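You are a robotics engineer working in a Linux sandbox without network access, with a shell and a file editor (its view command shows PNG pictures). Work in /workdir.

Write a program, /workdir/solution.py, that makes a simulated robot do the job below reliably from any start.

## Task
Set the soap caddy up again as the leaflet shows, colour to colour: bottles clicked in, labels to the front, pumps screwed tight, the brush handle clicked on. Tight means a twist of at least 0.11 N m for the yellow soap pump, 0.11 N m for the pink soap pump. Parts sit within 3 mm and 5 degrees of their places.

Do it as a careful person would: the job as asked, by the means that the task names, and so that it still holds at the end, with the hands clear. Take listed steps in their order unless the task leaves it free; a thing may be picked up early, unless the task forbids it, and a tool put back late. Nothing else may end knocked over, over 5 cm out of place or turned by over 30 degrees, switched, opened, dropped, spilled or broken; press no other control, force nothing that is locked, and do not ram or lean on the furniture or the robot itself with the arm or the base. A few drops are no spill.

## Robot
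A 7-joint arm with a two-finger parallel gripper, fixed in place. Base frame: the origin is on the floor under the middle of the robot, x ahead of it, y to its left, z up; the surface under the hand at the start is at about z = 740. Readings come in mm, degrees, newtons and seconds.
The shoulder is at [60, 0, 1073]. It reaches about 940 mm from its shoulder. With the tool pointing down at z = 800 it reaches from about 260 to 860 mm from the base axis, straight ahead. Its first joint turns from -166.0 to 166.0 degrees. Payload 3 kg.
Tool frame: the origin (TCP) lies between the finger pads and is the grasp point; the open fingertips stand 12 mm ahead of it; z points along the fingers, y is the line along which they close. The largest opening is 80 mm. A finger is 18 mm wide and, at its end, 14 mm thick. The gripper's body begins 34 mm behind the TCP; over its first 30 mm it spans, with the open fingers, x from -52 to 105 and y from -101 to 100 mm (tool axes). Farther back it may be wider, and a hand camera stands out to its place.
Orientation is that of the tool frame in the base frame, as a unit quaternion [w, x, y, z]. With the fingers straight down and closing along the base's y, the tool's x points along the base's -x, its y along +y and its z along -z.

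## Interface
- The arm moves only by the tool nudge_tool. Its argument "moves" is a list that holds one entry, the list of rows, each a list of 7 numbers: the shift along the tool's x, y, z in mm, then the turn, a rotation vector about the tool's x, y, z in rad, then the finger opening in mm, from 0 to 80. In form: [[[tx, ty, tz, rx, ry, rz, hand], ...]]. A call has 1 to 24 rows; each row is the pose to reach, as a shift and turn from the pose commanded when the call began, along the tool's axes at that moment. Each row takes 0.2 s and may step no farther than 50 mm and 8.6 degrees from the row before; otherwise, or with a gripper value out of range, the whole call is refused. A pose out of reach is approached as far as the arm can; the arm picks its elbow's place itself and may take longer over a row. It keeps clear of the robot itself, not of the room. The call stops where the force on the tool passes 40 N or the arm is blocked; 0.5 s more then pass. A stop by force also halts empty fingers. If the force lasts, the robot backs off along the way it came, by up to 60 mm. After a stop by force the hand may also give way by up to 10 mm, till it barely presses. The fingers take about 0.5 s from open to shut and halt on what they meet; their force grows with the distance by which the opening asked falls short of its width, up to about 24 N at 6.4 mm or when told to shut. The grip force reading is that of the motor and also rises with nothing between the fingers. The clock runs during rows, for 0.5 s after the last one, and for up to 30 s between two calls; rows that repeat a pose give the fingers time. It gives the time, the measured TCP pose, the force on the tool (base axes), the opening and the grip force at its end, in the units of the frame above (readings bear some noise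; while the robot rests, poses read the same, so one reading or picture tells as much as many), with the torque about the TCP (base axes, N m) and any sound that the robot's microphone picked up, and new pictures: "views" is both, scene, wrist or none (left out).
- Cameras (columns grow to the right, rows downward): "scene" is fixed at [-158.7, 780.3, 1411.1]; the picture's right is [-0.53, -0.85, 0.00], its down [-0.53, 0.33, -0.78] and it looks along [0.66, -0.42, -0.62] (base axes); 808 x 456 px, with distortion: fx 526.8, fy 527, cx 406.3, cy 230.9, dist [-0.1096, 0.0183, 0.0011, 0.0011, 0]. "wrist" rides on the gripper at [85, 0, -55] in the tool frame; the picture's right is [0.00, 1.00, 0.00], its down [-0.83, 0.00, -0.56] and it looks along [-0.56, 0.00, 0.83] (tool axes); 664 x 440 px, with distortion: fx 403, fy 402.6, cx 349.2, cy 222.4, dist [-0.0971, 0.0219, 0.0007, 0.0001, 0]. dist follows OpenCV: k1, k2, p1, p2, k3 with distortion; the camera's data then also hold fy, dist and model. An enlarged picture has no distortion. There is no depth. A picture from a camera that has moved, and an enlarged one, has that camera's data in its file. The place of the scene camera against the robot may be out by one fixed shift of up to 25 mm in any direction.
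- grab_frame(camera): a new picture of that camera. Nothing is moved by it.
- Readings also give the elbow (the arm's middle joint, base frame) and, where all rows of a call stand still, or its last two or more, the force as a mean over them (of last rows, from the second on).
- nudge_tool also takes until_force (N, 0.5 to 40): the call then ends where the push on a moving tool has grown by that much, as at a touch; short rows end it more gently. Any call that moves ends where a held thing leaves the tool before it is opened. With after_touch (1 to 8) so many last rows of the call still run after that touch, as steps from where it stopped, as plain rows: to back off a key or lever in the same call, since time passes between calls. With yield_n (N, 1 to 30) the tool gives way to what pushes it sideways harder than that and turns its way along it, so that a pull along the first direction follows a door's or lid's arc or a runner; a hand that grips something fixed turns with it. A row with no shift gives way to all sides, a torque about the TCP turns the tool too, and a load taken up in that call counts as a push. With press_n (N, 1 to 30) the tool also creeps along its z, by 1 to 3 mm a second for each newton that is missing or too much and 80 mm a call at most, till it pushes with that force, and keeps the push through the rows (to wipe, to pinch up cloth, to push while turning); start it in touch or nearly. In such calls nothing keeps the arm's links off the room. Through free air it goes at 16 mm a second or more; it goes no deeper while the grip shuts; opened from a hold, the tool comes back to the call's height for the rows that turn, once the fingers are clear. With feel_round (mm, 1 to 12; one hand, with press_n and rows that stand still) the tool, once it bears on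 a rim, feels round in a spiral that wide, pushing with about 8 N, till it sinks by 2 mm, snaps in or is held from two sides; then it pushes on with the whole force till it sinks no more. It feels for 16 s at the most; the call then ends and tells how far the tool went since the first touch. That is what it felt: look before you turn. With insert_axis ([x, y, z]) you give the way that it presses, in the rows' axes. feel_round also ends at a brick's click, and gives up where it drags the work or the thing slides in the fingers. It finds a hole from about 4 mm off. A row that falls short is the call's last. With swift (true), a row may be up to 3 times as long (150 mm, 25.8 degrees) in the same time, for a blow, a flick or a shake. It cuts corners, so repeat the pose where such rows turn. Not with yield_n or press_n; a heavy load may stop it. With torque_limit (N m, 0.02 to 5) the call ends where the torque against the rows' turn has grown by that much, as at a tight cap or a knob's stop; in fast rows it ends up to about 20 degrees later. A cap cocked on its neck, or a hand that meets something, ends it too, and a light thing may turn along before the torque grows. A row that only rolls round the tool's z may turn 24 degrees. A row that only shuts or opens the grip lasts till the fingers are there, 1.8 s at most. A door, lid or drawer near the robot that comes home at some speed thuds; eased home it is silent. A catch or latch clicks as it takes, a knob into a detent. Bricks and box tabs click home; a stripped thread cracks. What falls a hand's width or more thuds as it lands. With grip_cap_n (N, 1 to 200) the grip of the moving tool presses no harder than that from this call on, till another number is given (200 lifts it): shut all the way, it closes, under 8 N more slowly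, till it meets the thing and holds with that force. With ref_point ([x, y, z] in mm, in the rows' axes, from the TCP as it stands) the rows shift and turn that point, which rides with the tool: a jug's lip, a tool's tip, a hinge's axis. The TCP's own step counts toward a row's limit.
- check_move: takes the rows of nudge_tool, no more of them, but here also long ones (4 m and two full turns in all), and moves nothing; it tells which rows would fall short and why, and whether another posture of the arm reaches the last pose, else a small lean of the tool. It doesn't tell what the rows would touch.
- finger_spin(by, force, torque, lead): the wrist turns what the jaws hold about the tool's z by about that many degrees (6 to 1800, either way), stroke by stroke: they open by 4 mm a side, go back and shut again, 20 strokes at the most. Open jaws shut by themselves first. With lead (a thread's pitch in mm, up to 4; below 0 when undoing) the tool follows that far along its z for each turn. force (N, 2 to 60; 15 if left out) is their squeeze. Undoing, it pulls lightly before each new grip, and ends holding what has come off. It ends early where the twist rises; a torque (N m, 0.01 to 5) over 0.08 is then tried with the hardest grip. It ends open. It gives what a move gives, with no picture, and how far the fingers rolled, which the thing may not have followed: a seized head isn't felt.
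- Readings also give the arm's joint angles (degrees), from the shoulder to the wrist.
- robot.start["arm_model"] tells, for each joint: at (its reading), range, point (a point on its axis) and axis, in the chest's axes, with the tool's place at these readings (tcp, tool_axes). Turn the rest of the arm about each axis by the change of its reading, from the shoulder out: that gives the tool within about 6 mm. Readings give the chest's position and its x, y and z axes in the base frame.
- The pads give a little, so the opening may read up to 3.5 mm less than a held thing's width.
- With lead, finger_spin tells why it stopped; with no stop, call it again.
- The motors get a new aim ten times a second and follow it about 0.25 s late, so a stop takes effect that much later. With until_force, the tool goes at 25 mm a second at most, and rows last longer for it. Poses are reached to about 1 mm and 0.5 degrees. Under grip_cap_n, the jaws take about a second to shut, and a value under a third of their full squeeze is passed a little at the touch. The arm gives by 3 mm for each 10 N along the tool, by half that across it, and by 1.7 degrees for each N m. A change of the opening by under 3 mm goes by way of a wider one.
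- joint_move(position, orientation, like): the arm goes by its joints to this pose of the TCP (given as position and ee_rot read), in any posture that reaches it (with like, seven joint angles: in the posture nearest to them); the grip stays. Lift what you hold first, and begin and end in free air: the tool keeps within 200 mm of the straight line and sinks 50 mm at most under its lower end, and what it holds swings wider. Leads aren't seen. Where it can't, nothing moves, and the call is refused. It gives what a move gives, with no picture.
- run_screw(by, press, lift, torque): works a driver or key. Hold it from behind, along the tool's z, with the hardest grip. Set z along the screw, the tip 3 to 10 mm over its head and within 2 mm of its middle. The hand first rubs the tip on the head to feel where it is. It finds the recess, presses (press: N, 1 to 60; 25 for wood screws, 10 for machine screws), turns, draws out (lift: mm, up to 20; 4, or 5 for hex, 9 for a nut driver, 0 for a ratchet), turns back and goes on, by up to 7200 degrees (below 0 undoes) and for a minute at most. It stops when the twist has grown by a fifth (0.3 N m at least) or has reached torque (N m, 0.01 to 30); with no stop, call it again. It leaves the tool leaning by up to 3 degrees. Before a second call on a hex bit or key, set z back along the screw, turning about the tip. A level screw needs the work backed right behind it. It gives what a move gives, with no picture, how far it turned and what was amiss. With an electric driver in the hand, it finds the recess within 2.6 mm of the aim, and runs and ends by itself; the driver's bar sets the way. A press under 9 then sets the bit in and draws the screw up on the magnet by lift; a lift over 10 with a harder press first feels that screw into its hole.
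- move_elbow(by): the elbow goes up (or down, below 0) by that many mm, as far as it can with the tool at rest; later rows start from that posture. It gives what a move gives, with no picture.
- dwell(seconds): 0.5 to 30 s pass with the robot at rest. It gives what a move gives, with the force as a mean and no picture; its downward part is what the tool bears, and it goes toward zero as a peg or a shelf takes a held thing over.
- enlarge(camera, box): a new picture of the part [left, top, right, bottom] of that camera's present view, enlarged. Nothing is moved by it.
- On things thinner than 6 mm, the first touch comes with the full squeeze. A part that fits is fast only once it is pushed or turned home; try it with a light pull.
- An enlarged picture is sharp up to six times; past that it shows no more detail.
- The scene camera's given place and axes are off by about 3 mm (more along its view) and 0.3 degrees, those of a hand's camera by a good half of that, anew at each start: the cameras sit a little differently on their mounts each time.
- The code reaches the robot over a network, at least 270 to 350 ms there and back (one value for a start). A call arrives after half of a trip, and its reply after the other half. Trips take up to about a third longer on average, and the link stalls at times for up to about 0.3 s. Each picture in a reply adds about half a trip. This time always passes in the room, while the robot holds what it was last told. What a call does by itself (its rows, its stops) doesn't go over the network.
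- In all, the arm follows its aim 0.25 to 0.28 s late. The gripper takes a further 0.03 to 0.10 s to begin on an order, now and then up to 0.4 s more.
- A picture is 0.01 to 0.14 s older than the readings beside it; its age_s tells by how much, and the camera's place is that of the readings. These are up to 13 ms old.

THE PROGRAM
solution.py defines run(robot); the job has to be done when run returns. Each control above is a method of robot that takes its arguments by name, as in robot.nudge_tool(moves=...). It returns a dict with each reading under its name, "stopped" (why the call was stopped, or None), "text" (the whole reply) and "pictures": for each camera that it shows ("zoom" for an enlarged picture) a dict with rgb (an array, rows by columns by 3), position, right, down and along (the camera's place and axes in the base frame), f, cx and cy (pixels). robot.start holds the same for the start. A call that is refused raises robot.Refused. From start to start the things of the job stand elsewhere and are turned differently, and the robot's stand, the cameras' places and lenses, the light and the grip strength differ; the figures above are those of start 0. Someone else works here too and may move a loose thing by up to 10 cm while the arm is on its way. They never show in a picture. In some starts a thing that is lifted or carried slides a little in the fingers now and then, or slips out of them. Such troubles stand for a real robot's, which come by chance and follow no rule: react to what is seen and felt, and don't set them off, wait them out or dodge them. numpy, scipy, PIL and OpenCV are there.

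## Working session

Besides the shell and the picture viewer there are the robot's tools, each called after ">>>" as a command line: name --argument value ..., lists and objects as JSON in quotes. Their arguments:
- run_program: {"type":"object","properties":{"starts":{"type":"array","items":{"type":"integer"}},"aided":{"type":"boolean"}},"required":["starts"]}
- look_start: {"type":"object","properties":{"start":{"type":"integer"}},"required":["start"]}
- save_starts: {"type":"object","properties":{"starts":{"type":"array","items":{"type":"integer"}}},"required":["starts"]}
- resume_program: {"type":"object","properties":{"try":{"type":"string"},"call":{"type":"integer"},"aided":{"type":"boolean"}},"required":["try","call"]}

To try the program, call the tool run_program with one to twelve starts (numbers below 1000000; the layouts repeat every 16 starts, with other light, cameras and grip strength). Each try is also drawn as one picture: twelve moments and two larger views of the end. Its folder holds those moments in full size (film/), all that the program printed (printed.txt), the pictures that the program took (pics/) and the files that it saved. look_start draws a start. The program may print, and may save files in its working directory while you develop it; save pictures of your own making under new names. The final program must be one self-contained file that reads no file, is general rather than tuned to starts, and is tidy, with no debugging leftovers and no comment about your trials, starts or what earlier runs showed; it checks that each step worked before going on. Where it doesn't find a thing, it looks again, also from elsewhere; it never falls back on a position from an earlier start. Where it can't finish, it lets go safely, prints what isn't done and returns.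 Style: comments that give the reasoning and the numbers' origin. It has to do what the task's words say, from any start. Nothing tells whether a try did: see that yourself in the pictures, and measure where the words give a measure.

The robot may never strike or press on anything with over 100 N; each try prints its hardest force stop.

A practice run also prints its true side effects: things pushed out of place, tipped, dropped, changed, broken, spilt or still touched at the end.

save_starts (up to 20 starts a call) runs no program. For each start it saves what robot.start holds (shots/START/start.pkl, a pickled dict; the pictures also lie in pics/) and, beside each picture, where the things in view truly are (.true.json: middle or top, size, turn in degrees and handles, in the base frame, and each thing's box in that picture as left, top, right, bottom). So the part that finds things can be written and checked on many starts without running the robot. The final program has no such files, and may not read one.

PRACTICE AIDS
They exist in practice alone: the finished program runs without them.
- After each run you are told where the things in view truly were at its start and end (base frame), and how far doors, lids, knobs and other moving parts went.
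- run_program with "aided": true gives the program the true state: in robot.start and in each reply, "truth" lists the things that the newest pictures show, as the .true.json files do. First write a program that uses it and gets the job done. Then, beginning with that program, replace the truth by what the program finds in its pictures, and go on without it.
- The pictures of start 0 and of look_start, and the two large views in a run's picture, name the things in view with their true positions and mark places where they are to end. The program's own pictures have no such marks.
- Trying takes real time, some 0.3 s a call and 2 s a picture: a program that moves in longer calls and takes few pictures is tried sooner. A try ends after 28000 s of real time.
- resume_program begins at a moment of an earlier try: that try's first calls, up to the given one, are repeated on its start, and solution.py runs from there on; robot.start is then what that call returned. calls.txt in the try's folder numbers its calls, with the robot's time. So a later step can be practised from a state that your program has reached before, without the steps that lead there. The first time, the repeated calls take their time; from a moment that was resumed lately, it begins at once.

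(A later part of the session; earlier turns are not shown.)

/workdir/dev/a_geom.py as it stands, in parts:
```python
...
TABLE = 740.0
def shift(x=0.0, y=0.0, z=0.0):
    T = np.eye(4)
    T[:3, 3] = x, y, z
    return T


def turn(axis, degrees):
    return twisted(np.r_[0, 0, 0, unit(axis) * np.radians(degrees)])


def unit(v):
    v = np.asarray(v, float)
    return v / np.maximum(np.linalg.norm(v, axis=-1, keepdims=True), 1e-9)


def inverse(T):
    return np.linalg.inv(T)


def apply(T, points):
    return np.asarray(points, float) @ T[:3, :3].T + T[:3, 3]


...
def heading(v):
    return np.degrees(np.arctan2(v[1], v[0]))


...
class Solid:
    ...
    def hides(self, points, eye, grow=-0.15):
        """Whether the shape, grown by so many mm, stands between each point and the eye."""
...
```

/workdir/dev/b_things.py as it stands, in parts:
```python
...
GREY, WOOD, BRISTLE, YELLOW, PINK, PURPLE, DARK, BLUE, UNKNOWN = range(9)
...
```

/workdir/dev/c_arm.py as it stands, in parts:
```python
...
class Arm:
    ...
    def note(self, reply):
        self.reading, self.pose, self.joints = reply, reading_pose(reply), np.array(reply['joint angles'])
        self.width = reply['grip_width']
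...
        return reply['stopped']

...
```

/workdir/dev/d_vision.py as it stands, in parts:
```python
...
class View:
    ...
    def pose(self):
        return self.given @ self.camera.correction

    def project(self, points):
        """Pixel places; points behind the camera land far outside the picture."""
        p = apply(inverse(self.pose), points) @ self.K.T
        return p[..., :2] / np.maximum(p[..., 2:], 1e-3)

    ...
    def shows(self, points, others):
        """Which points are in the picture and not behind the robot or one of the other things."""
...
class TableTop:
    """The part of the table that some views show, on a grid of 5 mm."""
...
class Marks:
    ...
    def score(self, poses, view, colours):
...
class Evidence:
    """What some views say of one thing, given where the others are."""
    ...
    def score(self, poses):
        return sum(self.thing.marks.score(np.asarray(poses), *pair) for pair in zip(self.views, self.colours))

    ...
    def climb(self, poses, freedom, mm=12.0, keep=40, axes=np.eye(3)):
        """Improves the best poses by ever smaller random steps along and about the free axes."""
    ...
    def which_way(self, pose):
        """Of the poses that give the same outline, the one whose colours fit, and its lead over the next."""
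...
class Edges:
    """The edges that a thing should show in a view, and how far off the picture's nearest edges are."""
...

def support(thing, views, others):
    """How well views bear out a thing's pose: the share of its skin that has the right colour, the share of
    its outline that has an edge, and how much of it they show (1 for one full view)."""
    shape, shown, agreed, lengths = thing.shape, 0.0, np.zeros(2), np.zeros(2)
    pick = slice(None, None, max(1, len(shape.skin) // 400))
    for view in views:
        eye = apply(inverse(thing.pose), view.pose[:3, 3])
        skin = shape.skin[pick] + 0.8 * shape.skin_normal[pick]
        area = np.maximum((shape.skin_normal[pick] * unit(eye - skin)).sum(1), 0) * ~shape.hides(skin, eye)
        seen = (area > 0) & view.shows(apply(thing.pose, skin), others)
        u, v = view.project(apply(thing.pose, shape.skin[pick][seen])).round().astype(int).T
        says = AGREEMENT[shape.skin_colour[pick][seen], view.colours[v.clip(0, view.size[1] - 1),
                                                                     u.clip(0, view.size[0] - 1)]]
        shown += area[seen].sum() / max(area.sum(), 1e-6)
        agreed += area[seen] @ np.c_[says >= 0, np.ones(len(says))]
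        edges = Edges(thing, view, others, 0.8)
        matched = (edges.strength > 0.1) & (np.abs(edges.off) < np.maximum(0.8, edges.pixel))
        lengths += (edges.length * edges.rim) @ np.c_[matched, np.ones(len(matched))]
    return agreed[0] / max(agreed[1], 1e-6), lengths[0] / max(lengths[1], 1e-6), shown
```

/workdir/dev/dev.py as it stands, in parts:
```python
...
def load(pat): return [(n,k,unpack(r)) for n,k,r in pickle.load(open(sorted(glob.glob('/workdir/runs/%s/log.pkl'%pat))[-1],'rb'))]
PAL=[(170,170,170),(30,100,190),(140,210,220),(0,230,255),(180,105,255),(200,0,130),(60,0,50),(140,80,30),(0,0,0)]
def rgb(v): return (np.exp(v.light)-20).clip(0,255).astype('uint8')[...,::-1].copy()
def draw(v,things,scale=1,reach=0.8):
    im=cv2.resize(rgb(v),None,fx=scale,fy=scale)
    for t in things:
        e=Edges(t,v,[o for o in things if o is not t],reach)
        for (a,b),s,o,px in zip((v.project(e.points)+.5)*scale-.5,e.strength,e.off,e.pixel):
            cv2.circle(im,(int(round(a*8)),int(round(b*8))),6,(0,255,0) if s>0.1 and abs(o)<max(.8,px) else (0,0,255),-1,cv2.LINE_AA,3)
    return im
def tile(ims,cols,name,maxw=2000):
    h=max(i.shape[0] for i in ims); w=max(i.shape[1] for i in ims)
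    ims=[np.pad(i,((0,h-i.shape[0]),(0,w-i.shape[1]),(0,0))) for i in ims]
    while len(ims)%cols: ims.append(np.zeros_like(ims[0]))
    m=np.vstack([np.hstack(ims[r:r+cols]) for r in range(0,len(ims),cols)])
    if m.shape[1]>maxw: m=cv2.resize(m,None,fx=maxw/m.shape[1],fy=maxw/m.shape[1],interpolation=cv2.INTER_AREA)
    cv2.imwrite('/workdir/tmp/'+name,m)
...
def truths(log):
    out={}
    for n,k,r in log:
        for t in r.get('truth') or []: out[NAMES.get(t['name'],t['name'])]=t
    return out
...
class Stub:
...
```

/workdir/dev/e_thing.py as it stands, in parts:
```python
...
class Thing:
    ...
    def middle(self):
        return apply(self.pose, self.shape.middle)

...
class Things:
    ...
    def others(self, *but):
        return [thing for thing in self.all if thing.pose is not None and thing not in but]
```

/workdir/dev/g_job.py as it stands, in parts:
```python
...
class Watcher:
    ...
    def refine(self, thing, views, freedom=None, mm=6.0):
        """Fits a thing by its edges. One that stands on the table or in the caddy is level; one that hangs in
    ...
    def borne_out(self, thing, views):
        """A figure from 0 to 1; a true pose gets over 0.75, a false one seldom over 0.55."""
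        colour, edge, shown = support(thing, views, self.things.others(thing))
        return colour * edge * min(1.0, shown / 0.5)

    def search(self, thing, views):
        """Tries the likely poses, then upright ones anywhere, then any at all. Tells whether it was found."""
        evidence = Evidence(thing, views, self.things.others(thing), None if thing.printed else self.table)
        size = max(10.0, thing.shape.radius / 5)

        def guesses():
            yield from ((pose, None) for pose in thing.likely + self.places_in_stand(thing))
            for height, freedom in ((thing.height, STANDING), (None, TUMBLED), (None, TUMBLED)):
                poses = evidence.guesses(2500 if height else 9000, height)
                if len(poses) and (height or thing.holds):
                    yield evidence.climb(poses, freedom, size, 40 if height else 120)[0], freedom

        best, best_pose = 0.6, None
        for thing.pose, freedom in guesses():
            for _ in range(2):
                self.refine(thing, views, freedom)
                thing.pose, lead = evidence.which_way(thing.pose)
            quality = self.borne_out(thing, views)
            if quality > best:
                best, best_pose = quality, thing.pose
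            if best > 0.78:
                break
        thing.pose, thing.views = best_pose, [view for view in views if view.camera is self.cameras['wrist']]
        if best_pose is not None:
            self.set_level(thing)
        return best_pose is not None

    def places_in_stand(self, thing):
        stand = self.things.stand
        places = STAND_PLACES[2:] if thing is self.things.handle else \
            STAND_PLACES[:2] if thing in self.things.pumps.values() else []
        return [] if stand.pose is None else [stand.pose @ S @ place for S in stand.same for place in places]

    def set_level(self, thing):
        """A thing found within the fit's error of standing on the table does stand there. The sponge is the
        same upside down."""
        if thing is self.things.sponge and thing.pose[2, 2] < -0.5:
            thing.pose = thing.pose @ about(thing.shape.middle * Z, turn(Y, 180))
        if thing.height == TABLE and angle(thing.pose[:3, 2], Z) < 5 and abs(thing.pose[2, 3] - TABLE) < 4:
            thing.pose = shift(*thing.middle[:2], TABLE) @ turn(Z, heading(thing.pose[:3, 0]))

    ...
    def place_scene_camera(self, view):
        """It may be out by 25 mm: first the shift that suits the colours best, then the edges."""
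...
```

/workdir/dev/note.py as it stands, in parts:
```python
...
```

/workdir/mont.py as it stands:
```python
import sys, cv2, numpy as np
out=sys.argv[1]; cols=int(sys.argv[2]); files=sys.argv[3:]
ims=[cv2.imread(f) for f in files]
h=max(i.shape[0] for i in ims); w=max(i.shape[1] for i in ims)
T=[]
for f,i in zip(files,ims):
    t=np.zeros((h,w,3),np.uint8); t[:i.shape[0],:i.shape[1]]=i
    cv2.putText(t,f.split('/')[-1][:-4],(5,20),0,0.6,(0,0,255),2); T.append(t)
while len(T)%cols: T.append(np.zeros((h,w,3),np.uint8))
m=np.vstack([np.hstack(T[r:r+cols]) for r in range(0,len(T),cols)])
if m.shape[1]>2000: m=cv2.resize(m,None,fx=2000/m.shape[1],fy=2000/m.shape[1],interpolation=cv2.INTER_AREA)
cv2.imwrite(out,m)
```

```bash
    def let_go(self):
        """Opens, draws the fingers back off the thing, and looks where it has come to rest."""
        thing, arm = self.held, self.arm
        back = way_out(thing, Grasp(inverse(self.in_hand), self.grasp.width, 0))
        arm.grip(spread(self.grasp.width))
        self.held, thing.views = None, []
        arm.reach(arm.pose @ shift(z=-back), step=10)
        self.confirm(thing, self.look(), mm=3)

    def resting_places(self, thing):
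        """Where a thing may wait: a pump or the handle in the stand, anything else on a free part of the table."""
        room, stand = self.room(thing), self.things.stand
        if thing.height > TABLE:
            handle = self.things.handle
            large = [] if handle.pose is None else [p for p in self.places_in_stand(handle) if handle.off(p)[0] < 15]
            taken = [other.pose[:2, 3] for other in self.things.others(thing, stand)]
            places = [p for p in self.places_in_stand(thing)
                      if min(np.linalg.norm(p[:2, 3] - xy) for xy in taken) > 30]
            around = self.room(thing, stand)
            return [p @ S for p in places for S in turns(24) if around.clearance(thing.shape, [p @ S]) > 3]
        spots = self.table.points[::8, ::8][self.table.seen[::8, ::8]]
        spots = spots[self.table.holds(spots, 70) & (np.abs(np.hypot(*(spots - self.kinematics.shoulder).T[:2]) - 580) < 130)]
        standing = np.vstack([cloud[::10, :2] for _, _, cloud in room.clouds] + [thing.middle[None, :2]])
        free = np.array([np.linalg.norm(standing - spot[:2], axis=1).min() for spot in spots])
        order = np.argsort(np.linalg.norm(spots - thing.middle, axis=1) / 8 - np.minimum(free, 140))
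        return [shift(*spots[k]) @ S for k in order[:3] if free[k] > 65 for S in turns(12)]

    def set_aside(self, thing):
        """Stands a thing where it is easier to take. Tells whether there was a way to."""
        self.know(thing)
        places = self.resting_places(thing)
        plan = places and self.choose(thing, places)
        if plan:
            self.take(thing, plan.grasp)
            self.put(plan.goal)
        return bool(plan)

    def bring(self, thing, goals, base=None, click=False):
        """Takes a thing to one of the goal poses. If no one grasp serves at both ends, a loose part that is
        in the way is moved first, or the thing itself is set down and taken anew."""
        self.know(thing)
        plan = self.choose(thing, goals)
        if not plan:
            loose = [other for other in self.things.others(thing, base) if other.holds and not self.in_place(other)]
            in_way = (other for other in loose if self.choose(thing, goals, ignoring=[other]))
            if not any(map(self.set_aside, in_way)) and not self.set_aside(thing):
                raise Trouble('there is no way to take the ' + thing.name)
            plan = self.choose(thing, goals)
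            if not plan:
                raise Trouble('there is no way yet to take the %s to its place' % thing.name)
        note('plan', thing.name, plan.cost, 'tilt', np.degrees(yaw_and_tilt(plan.grasp.pose)[1]), plan.grasp.pose[:3, 3])
        self.take(thing, plan.grasp)
        self.put(plan.goal, base, click)

    def free_hand(self):
        """After trouble: sets down what is still held, and takes the hand up above everything."""
        arm, thing = self.arm, self.held
        if thing and arm.width > self.grasp.width - 8:
            for goal in [self.origin] + self.resting_places(thing)[::5]:
                try:
                    arm.move(raised(arm.pose, self.room().headroom(thing, arm.pose @ self.in_hand)), step=10)
                    self.put(goal)
                except Trouble as trouble:
                    print(trouble)
                if not self.held or arm.width < self.grasp.width - 8:
                    break
            else:
                arm.move(raised(arm.pose, TABLE - lowest(thing.shape, arm.pose @ self.in_hand)), step=4, until_force=3)
        if self.held:
            thing.pose, self.held = arm.pose @ self.in_hand, None
            thing.forget()
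        if arm.asked < arm.width - 2:
            arm.grip(spread(arm.width))
        if lowest(hand(OPEN), arm.pose) < ABOVE_ALL:
            arm.asked = max(arm.asked, arm.width)
            arm.move(arm.pose @ shift(z=-40), step=10)
            arm.move(raised(arm.pose, max(0, ABOVE_ALL - lowest(hand(OPEN), arm.pose))), step=25)
        arm.grip(OPEN)


# ---------------------------------------------------------------------------
# The job
# ---------------------------------------------------------------------------

Step = collections.namedtuple('Step', 'name done do needs')


class Job(Handler):
    def __init__(self, robot):
        super().__init__(robot)
        self.turned = {}                       # degrees, for each pump that sits on its bottle's thread

    def place_of(self, thing):
        """Where the leaflet shows a part."""
        things = self.things
        places = {things.rack: (TRAY, 0, 0), things.sponge: (TRAY, 0, RACK_PLATE), things.head: (CUP, 0, 0),
                  things.handle: (CUP, 0, STUD_SEAT)}
        for colour, x in SOCKET.items():
            places[things.bottles[colour]], places[things.pumps[colour]] = (x, 0, 0), (x, 0, COLLAR_TIGHT)
        return things.caddy.pose @ shift(z=FLOOR) @ shift(*places[thing])

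    def in_place(self, thing):
        """The task allows 3 mm and 5 degrees; a little is kept back for the error of measuring."""
        if thing.pose is None or self.things.caddy.pose is None:
            return False
        mm, degrees = thing.off(self.place_of(thing))
        return mm < 2.7 and degrees < 4.5

    def set_in(self, thing, base=None, click=False):
        """A part that goes on or into another loose part is centred on where that one really is."""
        goal = self.place_of(thing)
        if base:
            goal = shift(*((base.middle - apply(self.place_of(base), base.shape.middle)) * [1, 1, 0])) @ goal
        self.bring(thing, goal @ thing.same, base, click)

    def start_pump(self, pump, bottle):
        """The thread takes two and a half turns, so a spout that starts at the back ends at the front."""
        goal = shift(*bottle.pose[:3, 3]) @ shift(z=COLLAR_LOOSE) @ \
            turn(Z, heading(self.things.caddy.pose[:3, 0]) + THREAD_TURN)
        self.bring(pump, [goal], bottle)
        self.turned[pump] = 0.0

    def plan_stroke(self, pump):
        """The grasp, clear of the spout and along the pump's axis, from which the wrist turns farthest."""
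        room, options = self.room(pump), []
        upright = shift(*pump.pose[:3, 3]) @ turn(Z, heading(pump.pose[:3, 0]))
        for yaw in (90, 270, 65, 115, 245, 295):
            grasp = grasps((0, 0, 17.5), 34, [yaw], leans=[0], backs=[0])[0]
            tools = upright @ grasp.pose @ np.array([turn(Z, by) for by in range(0, 181, 15)])
            (q, *_), (spare, *_) = self.kinematics.solve(tools[:1])
            if spare > 5 and room.visit(tools[0], grasp, 55, 3) < np.inf:
                free = [q[6] + 15 * k < self.kinematics.limits[1, 6] - 12
                        and room.clearance(hand(spread(34)), [tool, raised(tool, 55)]) > 5 for k, tool in enumerate(tools)]
                options.append((15 * ((free + [False]).index(False) - 1), grasp))
        by, grasp = max(options, key=lambda option: option[0], default=(0, None))
        if by <= 0:
            raise Trouble('there is no room to turn the ' + pump.name)
        return upright, grasp, by

    def screw(self, pump, bottle):
        """Turns the pump down stroke by stroke, following its thread, till it is tight."""
        arm, bottle.fast = self.arm, False     # handling the pump lets the bottle's catch go
        while self.turned[pump] < THREAD_TURN + 400:
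            pump.pose, grasp, by = self.plan_stroke(pump)
            pump.pose[:2, 3] = bottle.pose[:2, 3]
            tool = pump.pose @ grasp.pose
            arm.asked = spread(grasp.width)
            self.travel(raised(tool, 55))
            arm.settle(raised(tool, 55))
            self.creep(tool)
            rest = arm.feel(2)[5]
            self.close_on(pump, grasp)
            held, start = inverse(arm.pose) @ pump.pose, arm.joints[6]
            # A stop comes a quarter of a second late, so the rows are short where the thread should end.
            fast = np.clip(THREAD_TURN - 30 - self.turned[pump], 0, by)
            stopped = self.roll(fast, 8) or self.roll(by - fast, 2)
            if stopped:
                torque = self.tighten(rest)
            self.turned[pump] += arm.joints[6] - start
            pump.pose, pump.views = arm.pose @ held, []
            note('stroke', by, self.turned[pump], stopped, arm.reading['force'], arm.reading['wrist_torque'], arm.heard)
            arm.grip(spread(grasp.width))
            arm.reach(raised(arm.pose, 55), step=12)
            if stopped:
                self.confirm(pump, self.look(), mm=3)
                sunk = pump.pose[2, 3] - bottle.pose[2, 3] - COLLAR_TIGHT
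                note('tight', torque, sunk, pump.off(self.place_of(pump)))
                pump.fast = torque >= TIGHT and sunk < 2
                if pump.fast:
                    return
        raise Trouble('the %s does not get tight' % pump.name)

    def roll(self, by, step):
        """Turns clockwise, seen from above, and sinks with the thread; tells whether the twist rose."""
        while by > 0.1:
            part = min(by, 24 * step)
            rows = int(np.ceil(part / step))
            twists = np.arange(1, rows + 1)[:, None] / rows * [0, 0, part * THREAD_SINK, 0, 0, np.radians(part)]
            if self.arm.nudge(twists, torque_limit=0.15):
                return True
            by -= part
        return False

    def tighten(self, rest):
        """Goes on in steps of 0.7 degrees till the twist, as a mean of four readings, is enough."""
        for _ in range(16):
            self.arm.nudge([[0, 0, 0, 0, 0, np.radians(0.7)]] * 2)
            torque = self.arm.feel(4)[5] - rest
            note('tighten', torque)
            if torque >= TIGHT:
                break
        return torque

    def click_again(self, bottle):
        """Takes the bottle from the side, under its pump, and presses it home."""
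        arm = self.arm
        holds = [g for z, cost in ((78, 0), (68, 0.5), (84, 1)) for g in grasps(
            (0, 0, z), 54, range(0, 360, 90), cost, leans=(38, -38, 46, -46, 54, -54, 62, -62), backs=(14, 20, 26))]
        plan = self.choose(bottle, holds=holds)
        if not plan:
            raise Trouble('there is no way to press the ' + bottle.name)
        note('side', plan.cost, np.degrees(yaw_and_tilt(plan.grasp.pose)[1]), plan.grasp.pose[:3, 3])
        self.approach(bottle, plan.grasp)
        arm.heard = []
        self.close_on(bottle, plan.grasp)
        bottle.fast = self.press()
        arm.grip(spread(plan.grasp.width))
        arm.reach(arm.pose @ shift(z=-way_out(bottle, plan.grasp)), step=10)
        if not bottle.fast or arm.heard[-1] != 'snap':
            bottle.fast = False
            raise Trouble('the %s did not click' % bottle.name)

    def steps(self):
        """In the leaflet's order."""
        things, at = self.things, self.in_place

        def placing(thing, base=None, click=False, done=at):
            return Step('%s %s' % (thing.name, 'clicked in place' if click else 'in place'), lambda: done(thing),
                        lambda: self.set_in(thing, base, click), [base] if base else [])

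        steps = [placing(things.rack), placing(things.sponge, things.rack), placing(things.head)]
        steps += [placing(bottle, click=True) for bottle in things.bottles.values()]
        for pump, bottle in zip(things.pumps.values(), things.bottles.values()):
            steps.append(Step(pump.name + ' on its bottle', lambda p=pump: p in self.turned,
                              functools.partial(self.start_pump, pump, bottle), [bottle]))
            steps.append(Step(pump.name + ' tight', lambda p=pump: p.fast, functools.partial(self.screw, pump, bottle),
                              [bottle]))
            steps.append(Step(bottle.name + ' still clicked in', lambda b=bottle: b.fast,
                              functools.partial(self.click_again, bottle), [bottle]))
        return steps + [placing(things.handle, things.head, True, lambda handle: at(handle) and handle.fast)]

    def work(self):
        steps, tries = self.steps(), collections.Counter()
        self.look_round()
        while True:
            ready = [step for step in steps if not step.done() and tries[step.name] < 5
                     and all(map(self.in_place, step.needs))]
            if not ready:
                break
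            tries[ready[0].name] += 1
            try:
                for thing in self.things.all:
                    if thing.pose is None:
                        self.find(thing)
                if not ready[0].done():
                    ready[0].do()
                note('done', ready[0].name, ready[0].done())
            except Trouble as trouble:
                print('%s: %s' % (ready[0].name, trouble))
                self.free_hand()
        self.free_hand()
        return [step.name for step in steps if not step.done()]


def run(robot):
    missing = Job(robot).work()
    print('Not done: ' + ', '.join(missing) if missing else 'The caddy is set up.')
E
python - <<'E'
s=open('dev/a_geom.py').read()
s=s.replace('import functools\nimport itertools','import collections\nimport functools\nimport heapq\nimport itertools')
open('dev/a_geom.py','w').write(s)
s=open('dev/c_arm.py').read()
old=s[s.index("        self.width = reply['grip_width']"):s.index("    def nudge")]
s=s.replace(old,'''        self.width = reply['grip_width']
        self.listen(reply)
        return reply['stopped']

    def listen(self, reply):
        for sounds in re.findall(r'heard: ([^\\n;]*)', reply.get('text', '')):
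            self.heard += re.findall('snap|pop|thud|crack', sounds)

''')
old=s[s.index("    def can_follow"):]
s=s.replace(old,'''    def by_joints(self, goal, like):
        orientation = np.roll(Rotation.from_matrix(goal[:3, :3]).as_quat(), 1)
        try:
            self.note(self.robot.joint_move(position=goal[:3, 3].tolist(), orientation=orientation.tolist(),
                                            like=like.tolist()))
        except self.robot.Refused as refusal:
            raise Trouble('the arm cannot go there: %s' % refusal)

    def can_follow(self, path):
        """Asks the robot, whose choice of the elbow's place decides, whether it can go along a path."""
        poses = np.array(path)[np.unique(np.linspace(0, len(path) - 1, 24).astype(int))]
        twists = twist_of(inverse(self.pose) @ poses)
        for before, twist in zip(twists, twists[1:]):      # past half a turn the vector has to go on growing
            beyond = twist[3:] - 2 * np.pi * unit(twist[3:])
            if np.linalg.norm(beyond - before[3:]) < np.linalg.norm(twist[3:] - before[3:]):
                twist[3:] = beyond
        try:
            reply = self.robot.check_move(moves=[[[*map(float, twist), float(self.asked)] for twist in twists]])
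        except self.robot.Refused:
            return False
        return not reply.get('would fall short')
''').replace("mobility = np.array([1, 1, 0.1, 1, 1, 1, 1])   # the third joint would swing the elbow aside","mobility = np.array([1, 1, 0.3, 1, 1, 1, 1])   # the third joint swings the elbow aside")
open('dev/c_arm.py','w').write(s)
s=open('dev/a_geom.py').read()
s=s.replace('import itertools\n','import itertools\nimport re\n',1)
open('dev/a_geom.py','w').write(s)
E
cat > dev/note.py <<'E'


def note(*a):
    _NOTES.append(' '.join(('%.2f' % x if isinstance(x, (float, np.floating)) else str(np.round(x, 2).tolist()) if isinstance(x, (np.ndarray, tuple)) else str(x)) for x in a))
    _NOTES[-1]='[%d] '%_NOTES_AT()+_NOTES[-1]
    if _ECHO: _print(_NOTES[-1])
_NOTES=[]; _ECHO=False; _NOTES_AT=lambda:0; _print=print
def print(*a,**k):
    if 'file' not in k: note('PRINT',*a)
    if not _ECHO: _print(*a,**k)
E
python - <<'E'
s=open('/workdir/dev/rec.py').read()
s=s.replace("r=_Rec(robot); t=","global _NOTES_AT\n    r=_Rec(robot); _NOTES_AT=lambda:len(r.log)-1; t=").replace("        _pk.dump(","        open('notes.txt','w').write('\\n'.join(_NOTES)+'\\n'); _pk.dump(")
open('/workdir/dev/rec.py','w').write(s)
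E
cat > dev/build.sh <<'E'
cd /workdir/dev; cat a_geom.py b_things.py c_arm.py d_vision.py e_thing.py f_plan.py g_job.py h_work.py note.py rec.py > ../solution.py; python -m pyflakes ../solution.py 2>/dev/null; python -c "compile(open('../solution.py').read(),'s','exec')"
E
cat >> dev/dev.py <<'E'
ALL=('a_geom','b_things','c_arm','d_vision','e_thing','f_plan','g_job','h_work','note')
def boot(g):
    for n in ALL: exec(compile(src(n),'/workdir/dev/%s.py'%n,'exec'),g)
    g['_ECHO']=True; np.set_printoptions(precision=2, suppress=True, linewidth=170)
class Stub:
    class Refused(Exception): pass
    def __init__(s,start): s.start=start
E
cat > tmp/t4.py <<'E'
exec(open('/workdir/dev/dev.py').read()); boot(globals())
J=None
for st in sys.argv[1:]:
    log=load('024_start'+st); tr=truths(log); J=Job(Stub(log[0][2])); views=[]
    for n,k,r in log:
        if 'position' in r: J.arm.note(r)
        if n=='grab_frame':
            v=J.view(r['pictures'][k['camera']],k['camera'])
            if k['camera']=='wrist': views.append(v)
            else: scene=v
    top=TableTop([J.first_view]); o=top.points[top.inside>0]-J.kinematics.shoulder; o=o[np.hypot(*o.T[:2])<800]; c=heading(o.mean(0)); print(st,'span',c+np.percentile(wrap(heading(o.T)-c),[3,97]))
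    J.table=TableTop(views); t=time.time()
    for th in J.things.all: J.search(th,views)
    J.place_scene_camera(scene); print('  t %.1f'%(time.time()-t),'scene corr',J.cameras['scene'].correction[:3,3])
    for th in J.things.all:
        if th.pose is None: print('  NONE',th.name); continue
        q=J.borne_out(th,views); sc=support(th,[scene],J.things.others(th)); e=err(th,tr)
        bad=th.name in tr and (np.linalg.norm(np.array(e.split('[')[1].split(']')[0].split(),float))>4.5 or abs(float(e.split('yaw')[1].split()[0]))>4)
        if bad or q<0.8 or (sc[0]<0.75 and sc[2]>0.3): print('  %-14s q %.2f'%(th.name,q),e,'scene',np.round(sc,2),'way',J.tell_way(th))
    tile([draw(v,J.things.others()) for v in views+[scene]],3,'s%s.png'%st)
E
python tmp/t4.py 96 97 98 99 100 101 102 103
```

```text
[0] PRINT 96 span [14.44, 91.85]
[0] PRINT   t 15.5 scene corr [0.83, 14.89, 9.3]
[0] PRINT   NONE leaflet
[0] PRINT   NONE yellow pump
[0] PRINT 97 span [-8.65, 93.23]
[0] PRINT   t 14.7 scene corr [-1.92, 10.87, 15.26]
[0] PRINT   leaflet        q 0.60 d [62.5 77.5 -1.4] yaw 0.0 tilt 0/0 scene [0.93, 0.33, 0.52] way True
[0] PRINT   yellow pump    q 0.73 d [-7.4 -1.8 -0. ] yaw -30.5 tilt 0/3 scene [1.0, 1.0, 0.02] way False
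[0] PRINT 98 span [-0.5, 85.63]
[0] PRINT   t 15.3 scene corr [6.02, 13.2, 7.56]
[0] PRINT   leaflet        q 0.45 d [63.8 78.4 -1.4] yaw 0.1 tilt 0/0 scene [0.98, 0.38, 1.0] way True
[0] PRINT   drying stand   q 0.98 d [ 5.2  0.4 -0. ] yaw -0.3 tilt 0/0 scene [0.96, 0.99, 0.72] way True
[0] PRINT   yellow pump    q 0.92 d [ 6.2  0.7 -0.3] yaw -2.1 tilt 1/0 scene [0.94, 0.99, 0.89] way False
[0] PRINT   pink pump      q 0.91 d [5.2 1.2 0.5] yaw -1.4 tilt 1/0 scene [0.9, 0.99, 0.93] way False
[0] PRINT   NONE rack
[0] PRINT 99 span [-2.8, 94.25]
[0] PRINT   t 22.4 scene corr [-2.19, 22.65, 15.74]
[0] PRINT   leaflet        q 0.58 d [70.4 57.7 -1.4] yaw -0.5 tilt 0/0 scene [0.88, 0.28, 0.3] way True
[0] PRINT   pink pump      q 0.75 d [ 8.4 -2.5 -0. ] yaw 65.6 tilt 0/0 scene [0.0, 0.0, 0.0] way False
[0] PRINT   brush handle   q 0.86 d [-74.6  90.2   0.2] yaw 0.0 tilt 2/0 scene [0.0, 0.0, 0.0] way True
[0] PRINT   NONE rack
[0] PRINT 100 span [-2.24, 85.23]
[0] PRINT   t 13.8 scene corr [-2.69, 17.2, 11.5]
[0] PRINT   leaflet        q 0.38 (no truth) [770. 787. 872.] -44 scene [1.0, 0.2, 1.0] way True
[0] PRINT   pink bottle    q 0.97 d [ 0.2 -1.7  0. ] yaw -90.2 tilt 0/0 scene [0.8, 1.0, 1.0] way True
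[0] PRINT   brush handle   q 0.82 d [-113.7   21.4    0.1] yaw 0.0 tilt 1/0 scene [0.7, 0.78, 0.3] way True
[0] PRINT   rack           q 0.85 d [538.2  29.3  -0.6] yaw 62.8 tilt 96/0 scene [0.95, 0.84, 1.0] way True
[0] PRINT 101 span [-15.74, 82.05]
[0] PRINT   t 14.7 scene corr [-2.44, 7.81, 13.38]
[0] PRINT   leaflet        q 0.60 d [72.8 64.6 -1.4] yaw 0.9 tilt 0/0 scene [1.0, 0.34, 0.02] way True
[0] PRINT   pink bottle    q 0.89 d [ 2.9 -0.1  0. ] yaw -178.7 tilt 0/0 scene [0.84, 0.99, 1.0] way False
[0] PRINT   NONE rack
[0] PRINT 102 span [-10.67, 91.26]
[0] PRINT   t 10.1 scene corr [-5.33, 12.01, 13.81]
[0] PRINT   leaflet        q 0.32 (no truth) [816. 665. 872.] -43 scene [0.98, 0.37, 1.0] way True
[0] PRINT   yellow pump    q 0.82 d [-0.8  3.2 -2.8] yaw -7.6 tilt 1/0 scene [0.94, 1.0, 0.91] way False
[0] PRINT 103 span [-14.13, 80.21]
[0] PRINT   t 22.0 scene corr [6.56, 14.73, 9.78]
[0] PRINT   leaflet        q 0.58 d [71.  68.2 -1.4] yaw -1.0 tilt 0/0 scene [0.97, 0.24, 0.93] way True
[0] PRINT   pink bottle    q 0.93 d [ 0.8 -2.6  0. ] yaw 90.3 tilt 0/0 scene [1.0, 0.99, 1.0] way False
[0] PRINT   yellow pump    q 0.88 d [ 212.6 -141.6   38.9] yaw -111.7 tilt 0/101 scene [0.55, 0.62, 0.51] way False
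[0] PRINT   pink pump      q 0.79 d [ 6.1 -2.8 -0.5] yaw 37.1 tilt 1/0 scene [0.84, 0.94, 0.82] way False
[0] PRINT   NONE brush handle
[0] PRINT   NONE rack
```

View /workdir/tmp/s98.png

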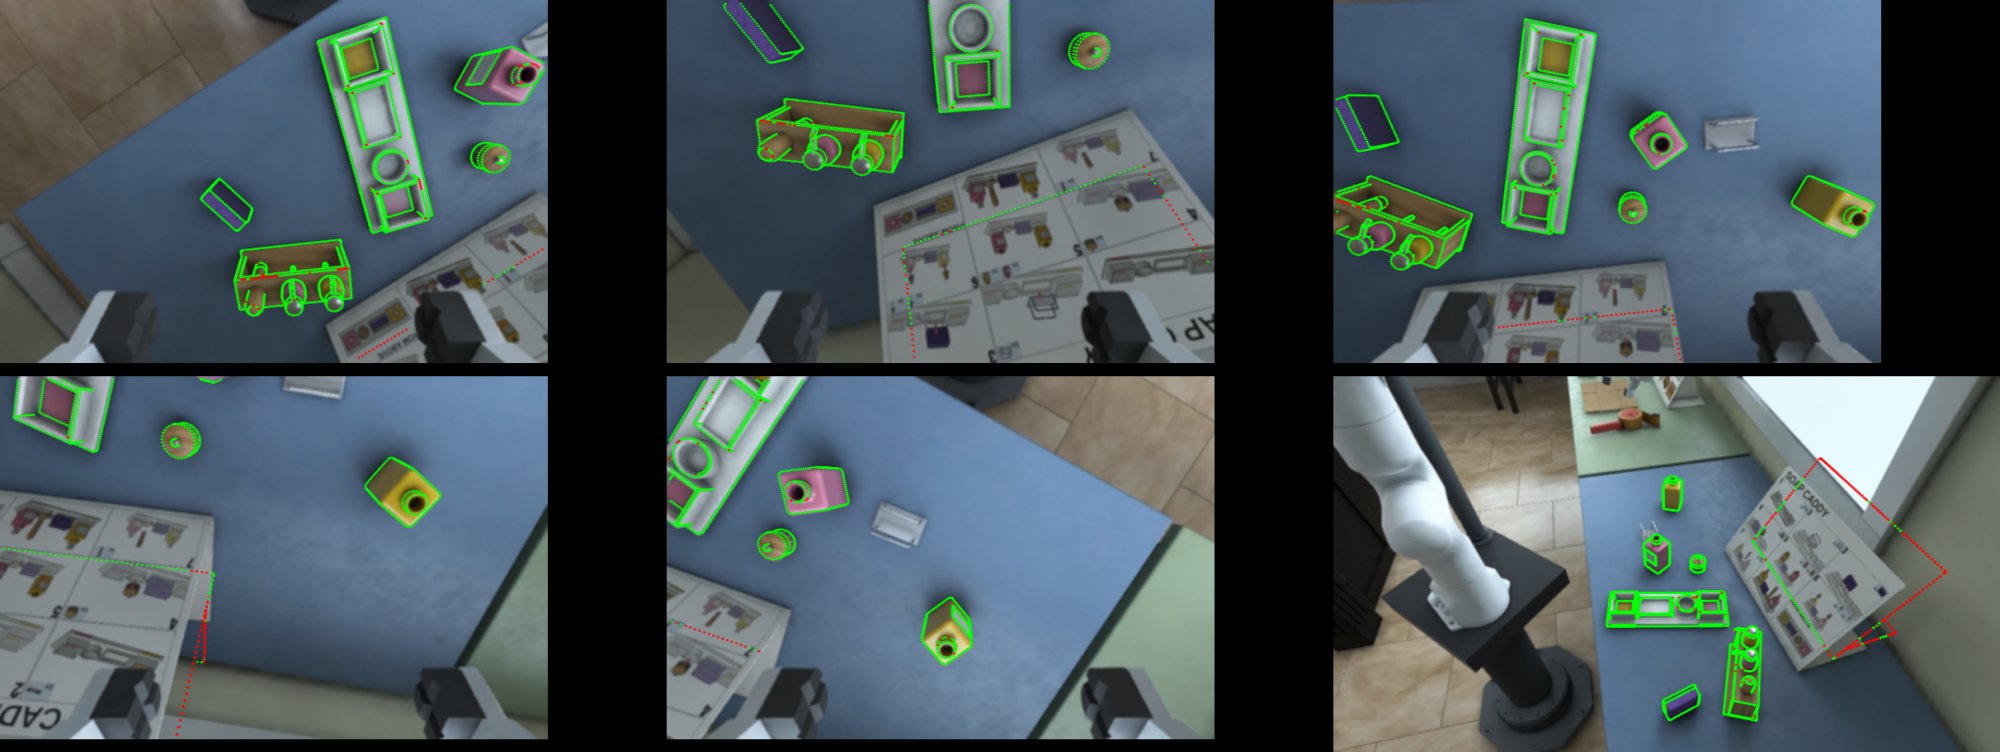

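```bash
cd /workdir; export OMP_NUM_THREADS=1 OPENBLAS_NUM_THREADS=1; cat > dev/ed.py <<'E'
def ed(name,*pairs):
    p='/workdir/dev/%s.py'%name; s=open(p).read()
    for a,b in zip(pairs[::2],pairs[1::2]):
        assert s.count(a)==1,(s.count(a),a)
        s=s.replace(a,b)
    open(p,'w').write(s)
def swap(name,start,end,new):
    p='/workdir/dev/%s.py'%name; s=open(p).read(); assert s.count(start)==1,(s.count(start),start); a=s.index(start); b=s.index(end,a+1) if end else len(s)
    open(p,'w').write(s[:a]+new+s[b:])
E
python - <<'E'
exec(open('dev/ed.py').read())
ed('g_job',"thing.pose = shift(*thing.middle[:2], TABLE) @ turn(Z, heading(thing.pose[:3, 0]))","""level = turn(Z, heading(thing.pose[:3, 0]))
            thing.pose = shift(*(thing.middle - apply(level, thing.shape.middle))[:2], TABLE) @ level""")
swap('g_job',"        def guesses():","        thing.pose, thing.views = best_pose",'''        def rounds():
            yield thing.likely + self.places_in_stand(thing), None
            for height, freedom in ((thing.height, STANDING), (None, TUMBLED), (None, TUMBLED)):
                poses = evidence.guesses(2500 if height else 9000, height)
                if len(poses) and (height or thing.holds):
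                    yield [evidence.climb(poses, freedom, size, 40 if height else 120)[0]], freedom

        best, best_pose = 0.55, None
        for poses, freedom in rounds():
            for thing.pose in poses:
                for _ in range(2):
                    thing.pose = evidence.which_way(thing.pose)[0]
                    self.refine(thing, views, freedom)
                quality = self.borne_out(thing, views)
                if quality > best:
                    best, best_pose = quality, thing.pose
            if best > 0.72:
                break
''')
swap('d_vision',"def support(",None,'''def support(thing, views, others):
    """How well views bear out a thing's pose: the share of its skin that has the right colour, the share of
    its outline that has an edge, and how much of it they show (1 for one full view)."""
    shape, shown, agreed, lengths = thing.shape, 0.0, np.zeros(4), np.zeros(2)
    pick = slice(None, None, max(1, len(shape.skin) // 400))
    skin, normals, colours = shape.skin[pick], shape.skin_normal[pick], shape.skin_colour[pick]
    for view in views:
        eye, off_skin = apply(inverse(thing.pose), view.pose[:3, 3]), skin + 0.8 * normals
        area = np.maximum((normals * unit(eye - skin)).sum(1), 0) * ~shape.hides(off_skin, eye)
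        seen = (area > 0) & view.shows(apply(thing.pose, off_skin), others)
        u, v = view.project(apply(thing.pose, skin[seen])).round().clip(0, view.size - 1).astype(int).T
        says, main = AGREEMENT[colours[seen], view.colours[v, u]], colours[seen] == thing.colour
        shown += area[seen].sum() / max(area.sum(), 1e-6)
        agreed += area[seen] @ np.c_[says >= 0, np.ones(len(says)), main & (says > 0), main]
        edges = Edges(thing, view, others, 0.8)
        matched = (edges.strength > 0.1) & (np.abs(edges.off) < np.maximum(0.8, edges.pixel))
        lengths += (edges.length * edges.rim) @ np.c_[matched, np.ones(len(matched))]
    # Kindred colours pass, as long as half of the main colour shows as itself.
    colour = agreed[0] / max(agreed[1], 1e-6) * min(1.0, 2 * (agreed[2] + 0.5) / (agreed[3] + 1))
    return colour, lengths[0] / max(lengths[1], 1e-6), shown
''')
E
sed -i 's/^def print(\*a,\*\*k):/def print(*a,**k):\n    if _ECHO: return _print(*a,**k)/' dev/note.py
python tmp/t4.py 96 97 98 99 > tmp/o1.txt & python tmp/t4.py 100 101 102 103 > tmp/o2.txt; wait; cat tmp/o1.txt tmp/o2.txt
```

```text
96 span [14.44 91.85]
  t 25.1 scene corr [ 0.45 14.49  9.24]
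  NONE leaflet
  yellow pump    q 0.59 d [20.1  6.  -0.7] yaw 165.5 tilt 1/0 scene [0.81 0.72 0.68] way False
97 span [-8.65 93.23]
  t 15.7 scene corr [-1.83 11.96 15.29]
  leaflet        q 0.76 d [-9.   8.9 -1.4] yaw 0.1 tilt 0/0 scene [0.95 0.7  0.39] way True
  brush head     q 0.96 d [-1.9  0.2  0.5] yaw 0.0 tilt 0/0 scene [0.12 1.   0.34] way True
98 span [-0.5  85.63]
  t 13.6 scene corr [ 5.48 12.43  7.33]
  leaflet        q 0.82 d [ 3.5  2.5 -1.4] yaw 0.2 tilt 0/0 scene [0.97 0.92 1.  ] way True
  drying stand   q 0.97 d [ 5.2  0.4 -0. ] yaw -0.3 tilt 0/0 scene [0.94 0.99 0.74] way True
  yellow pump    q 0.78 d [17.2 -6.  -0.1] yaw 77.9 tilt 1/0 scene [0.86 0.94 0.9 ] way False
  pink pump      q 0.77 d [14.3 -5.6 -0. ] yaw 67.5 tilt 0/0 scene [0.8  0.99 0.92] way False
  rack           q 0.97 d [ 3.   3.8 -0.3] yaw 0.5 tilt 0/0 scene [0.77 0.97 0.59] way True
99 span [-2.8  94.25]
  t 15.0 scene corr [ 1.38 20.33 13.89]
  sponge         q 0.99 d [-1.9  1.5 -0. ] yaw -0.4 tilt 0/0 scene [0.43 1.   0.95] way True
  pink pump      q 0.75 d [ 8.4 -2.3  0.7] yaw 65.3 tilt 1/0 scene [0. 0. 0.] way False
100 span [-2.24 85.23]
  t 16.6 scene corr [-2.39 17.95 11.62]
  pink bottle    q 0.97 d [ 0.2 -1.7  0. ] yaw -90.2 tilt 0/0 scene [0.8 1.  1. ] way True
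101 span [-15.74  82.05]
  t 13.2 scene corr [-2.11  6.72 12.88]
  pink bottle    q 0.90 d [ 2.8 -0.1  0. ] yaw -178.4 tilt 0/0 scene [0.84 1.   1.  ] way False
  pink pump      q 0.87 d [ 3.7 -1.1  0.1] yaw -2.6 tilt 1/0 scene [0.02 0.99 0.48] way False
102 span [-10.67  91.26]
  t 14.9 scene corr [-7.42  7.56 11.19]
103 span [-14.13  80.21]
  t 17.1 scene corr [ 3.84 15.33 10.16]
  pink bottle    q 0.93 d [ 0.7 -2.7  0. ] yaw 90.3 tilt 0/0 scene [1. 1. 1.] way False
  yellow pump    q 0.95 d [  0.6 -11.9  -4.4] yaw 13.9 tilt 99/101 scene [0.93 0.97 0.96] way False
  pink pump      q 0.82 d [ 7.9 -2.2 -0.4] yaw 48.0 tilt 1/0 scene [0.84 0.96 0.82] way False
  brush handle   q 0.75 d [ 1.7 -3.9 -0. ] yaw 0.0 tilt 0/0 scene [0.92 1.   0.21] way True
```

```bash
cd /workdir; export OMP_NUM_THREADS=1 OPENBLAS_NUM_THREADS=1; cat > tmp/t5.py <<'E'
exec(open('/workdir/dev/dev.py').read()); boot(globals())
def prep(st):
    log=load('024_start'+st); tr=truths(log); J=Job(Stub(log[0][2])); views=[]
    for n,k,r in log:
        if 'position' in r: J.arm.note(r)
        if n=='grab_frame':
            v=J.view(r['pictures'][k['camera']],k['camera'])
            if k['camera']=='wrist': views.append(v)
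            else: scene=v
    J.table=TableTop(views); return J,views,scene,tr
def crop(v,t,J,mm=80,px=200):
    c=v.project(t.middle); h=mm*v.f/np.linalg.norm(v.pose[:3,3]-t.middle); M=np.array([[px/2/h,0,px/2-c[0]*px/2/h],[0,px/2/h,px/2-c[1]*px/2/h]])
    return np.vstack([cv2.warpAffine(rgb(v),M,(px,px)),cv2.warpAffine(np.array(PAL,np.uint8)[v.colours],M,(px,px),flags=cv2.INTER_NEAREST)])
if __name__=='__main__':
    J,views,scene,tr=prep('100')
    for th in J.things.all[:4]: J.search(th,views)
    b=J.things.bottles[PINK]; ims=[crop(v,b,J) for v in views[2:]]
    for v in views[2:]: print(Evidence(b,[v],J.things.others(b),None).score(b.pose@b.lookalikes))
    J,views,scene,tr=prep('101')
    for th in J.things.all: J.search(th,views)
    J.place_scene_camera(scene); ims+=[crop(scene,J.things.pumps[PINK],J,150)]
    J,views,scene,tr=prep('99')
    for th in J.things.all: J.search(th,views)
    J.place_scene_camera(scene); ims+=[crop(scene,J.things.sponge,J,80)]+[crop(v,J.things.pumps[PINK],J,50) for v in views[:2]]
    tile(ims,7,'t5.png')
    J,views,scene,tr=prep('102'); L=J.things.leaflet; J.search(L,views); [J.search(t,views) for t in J.things.all[1:5]]; J.place_scene_camera(scene); print(support(L,views,[]),support(L,[scene],[])); tile([draw(views[1],[L]),draw(views[3],[L]),draw(scene,[L])],3,'t6.png')
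E
python tmp/t5.py; python mont.py tmp/t7.png 1 tmp/t5.png tmp/t6.png
```

```text
[0.1  0.22 0.08 0.15]
[0.96 0.76 0.65 0.72]
[0.89 0.76 0.65 0.69]
(np.float64(0.9069772331741854), np.float64(0.9667490966295696), np.float64(1.532650818609705)) (np.float64(0.9774612728865197), np.float64(0.9291447533305335), np.float64(0.9999999999999999))
```

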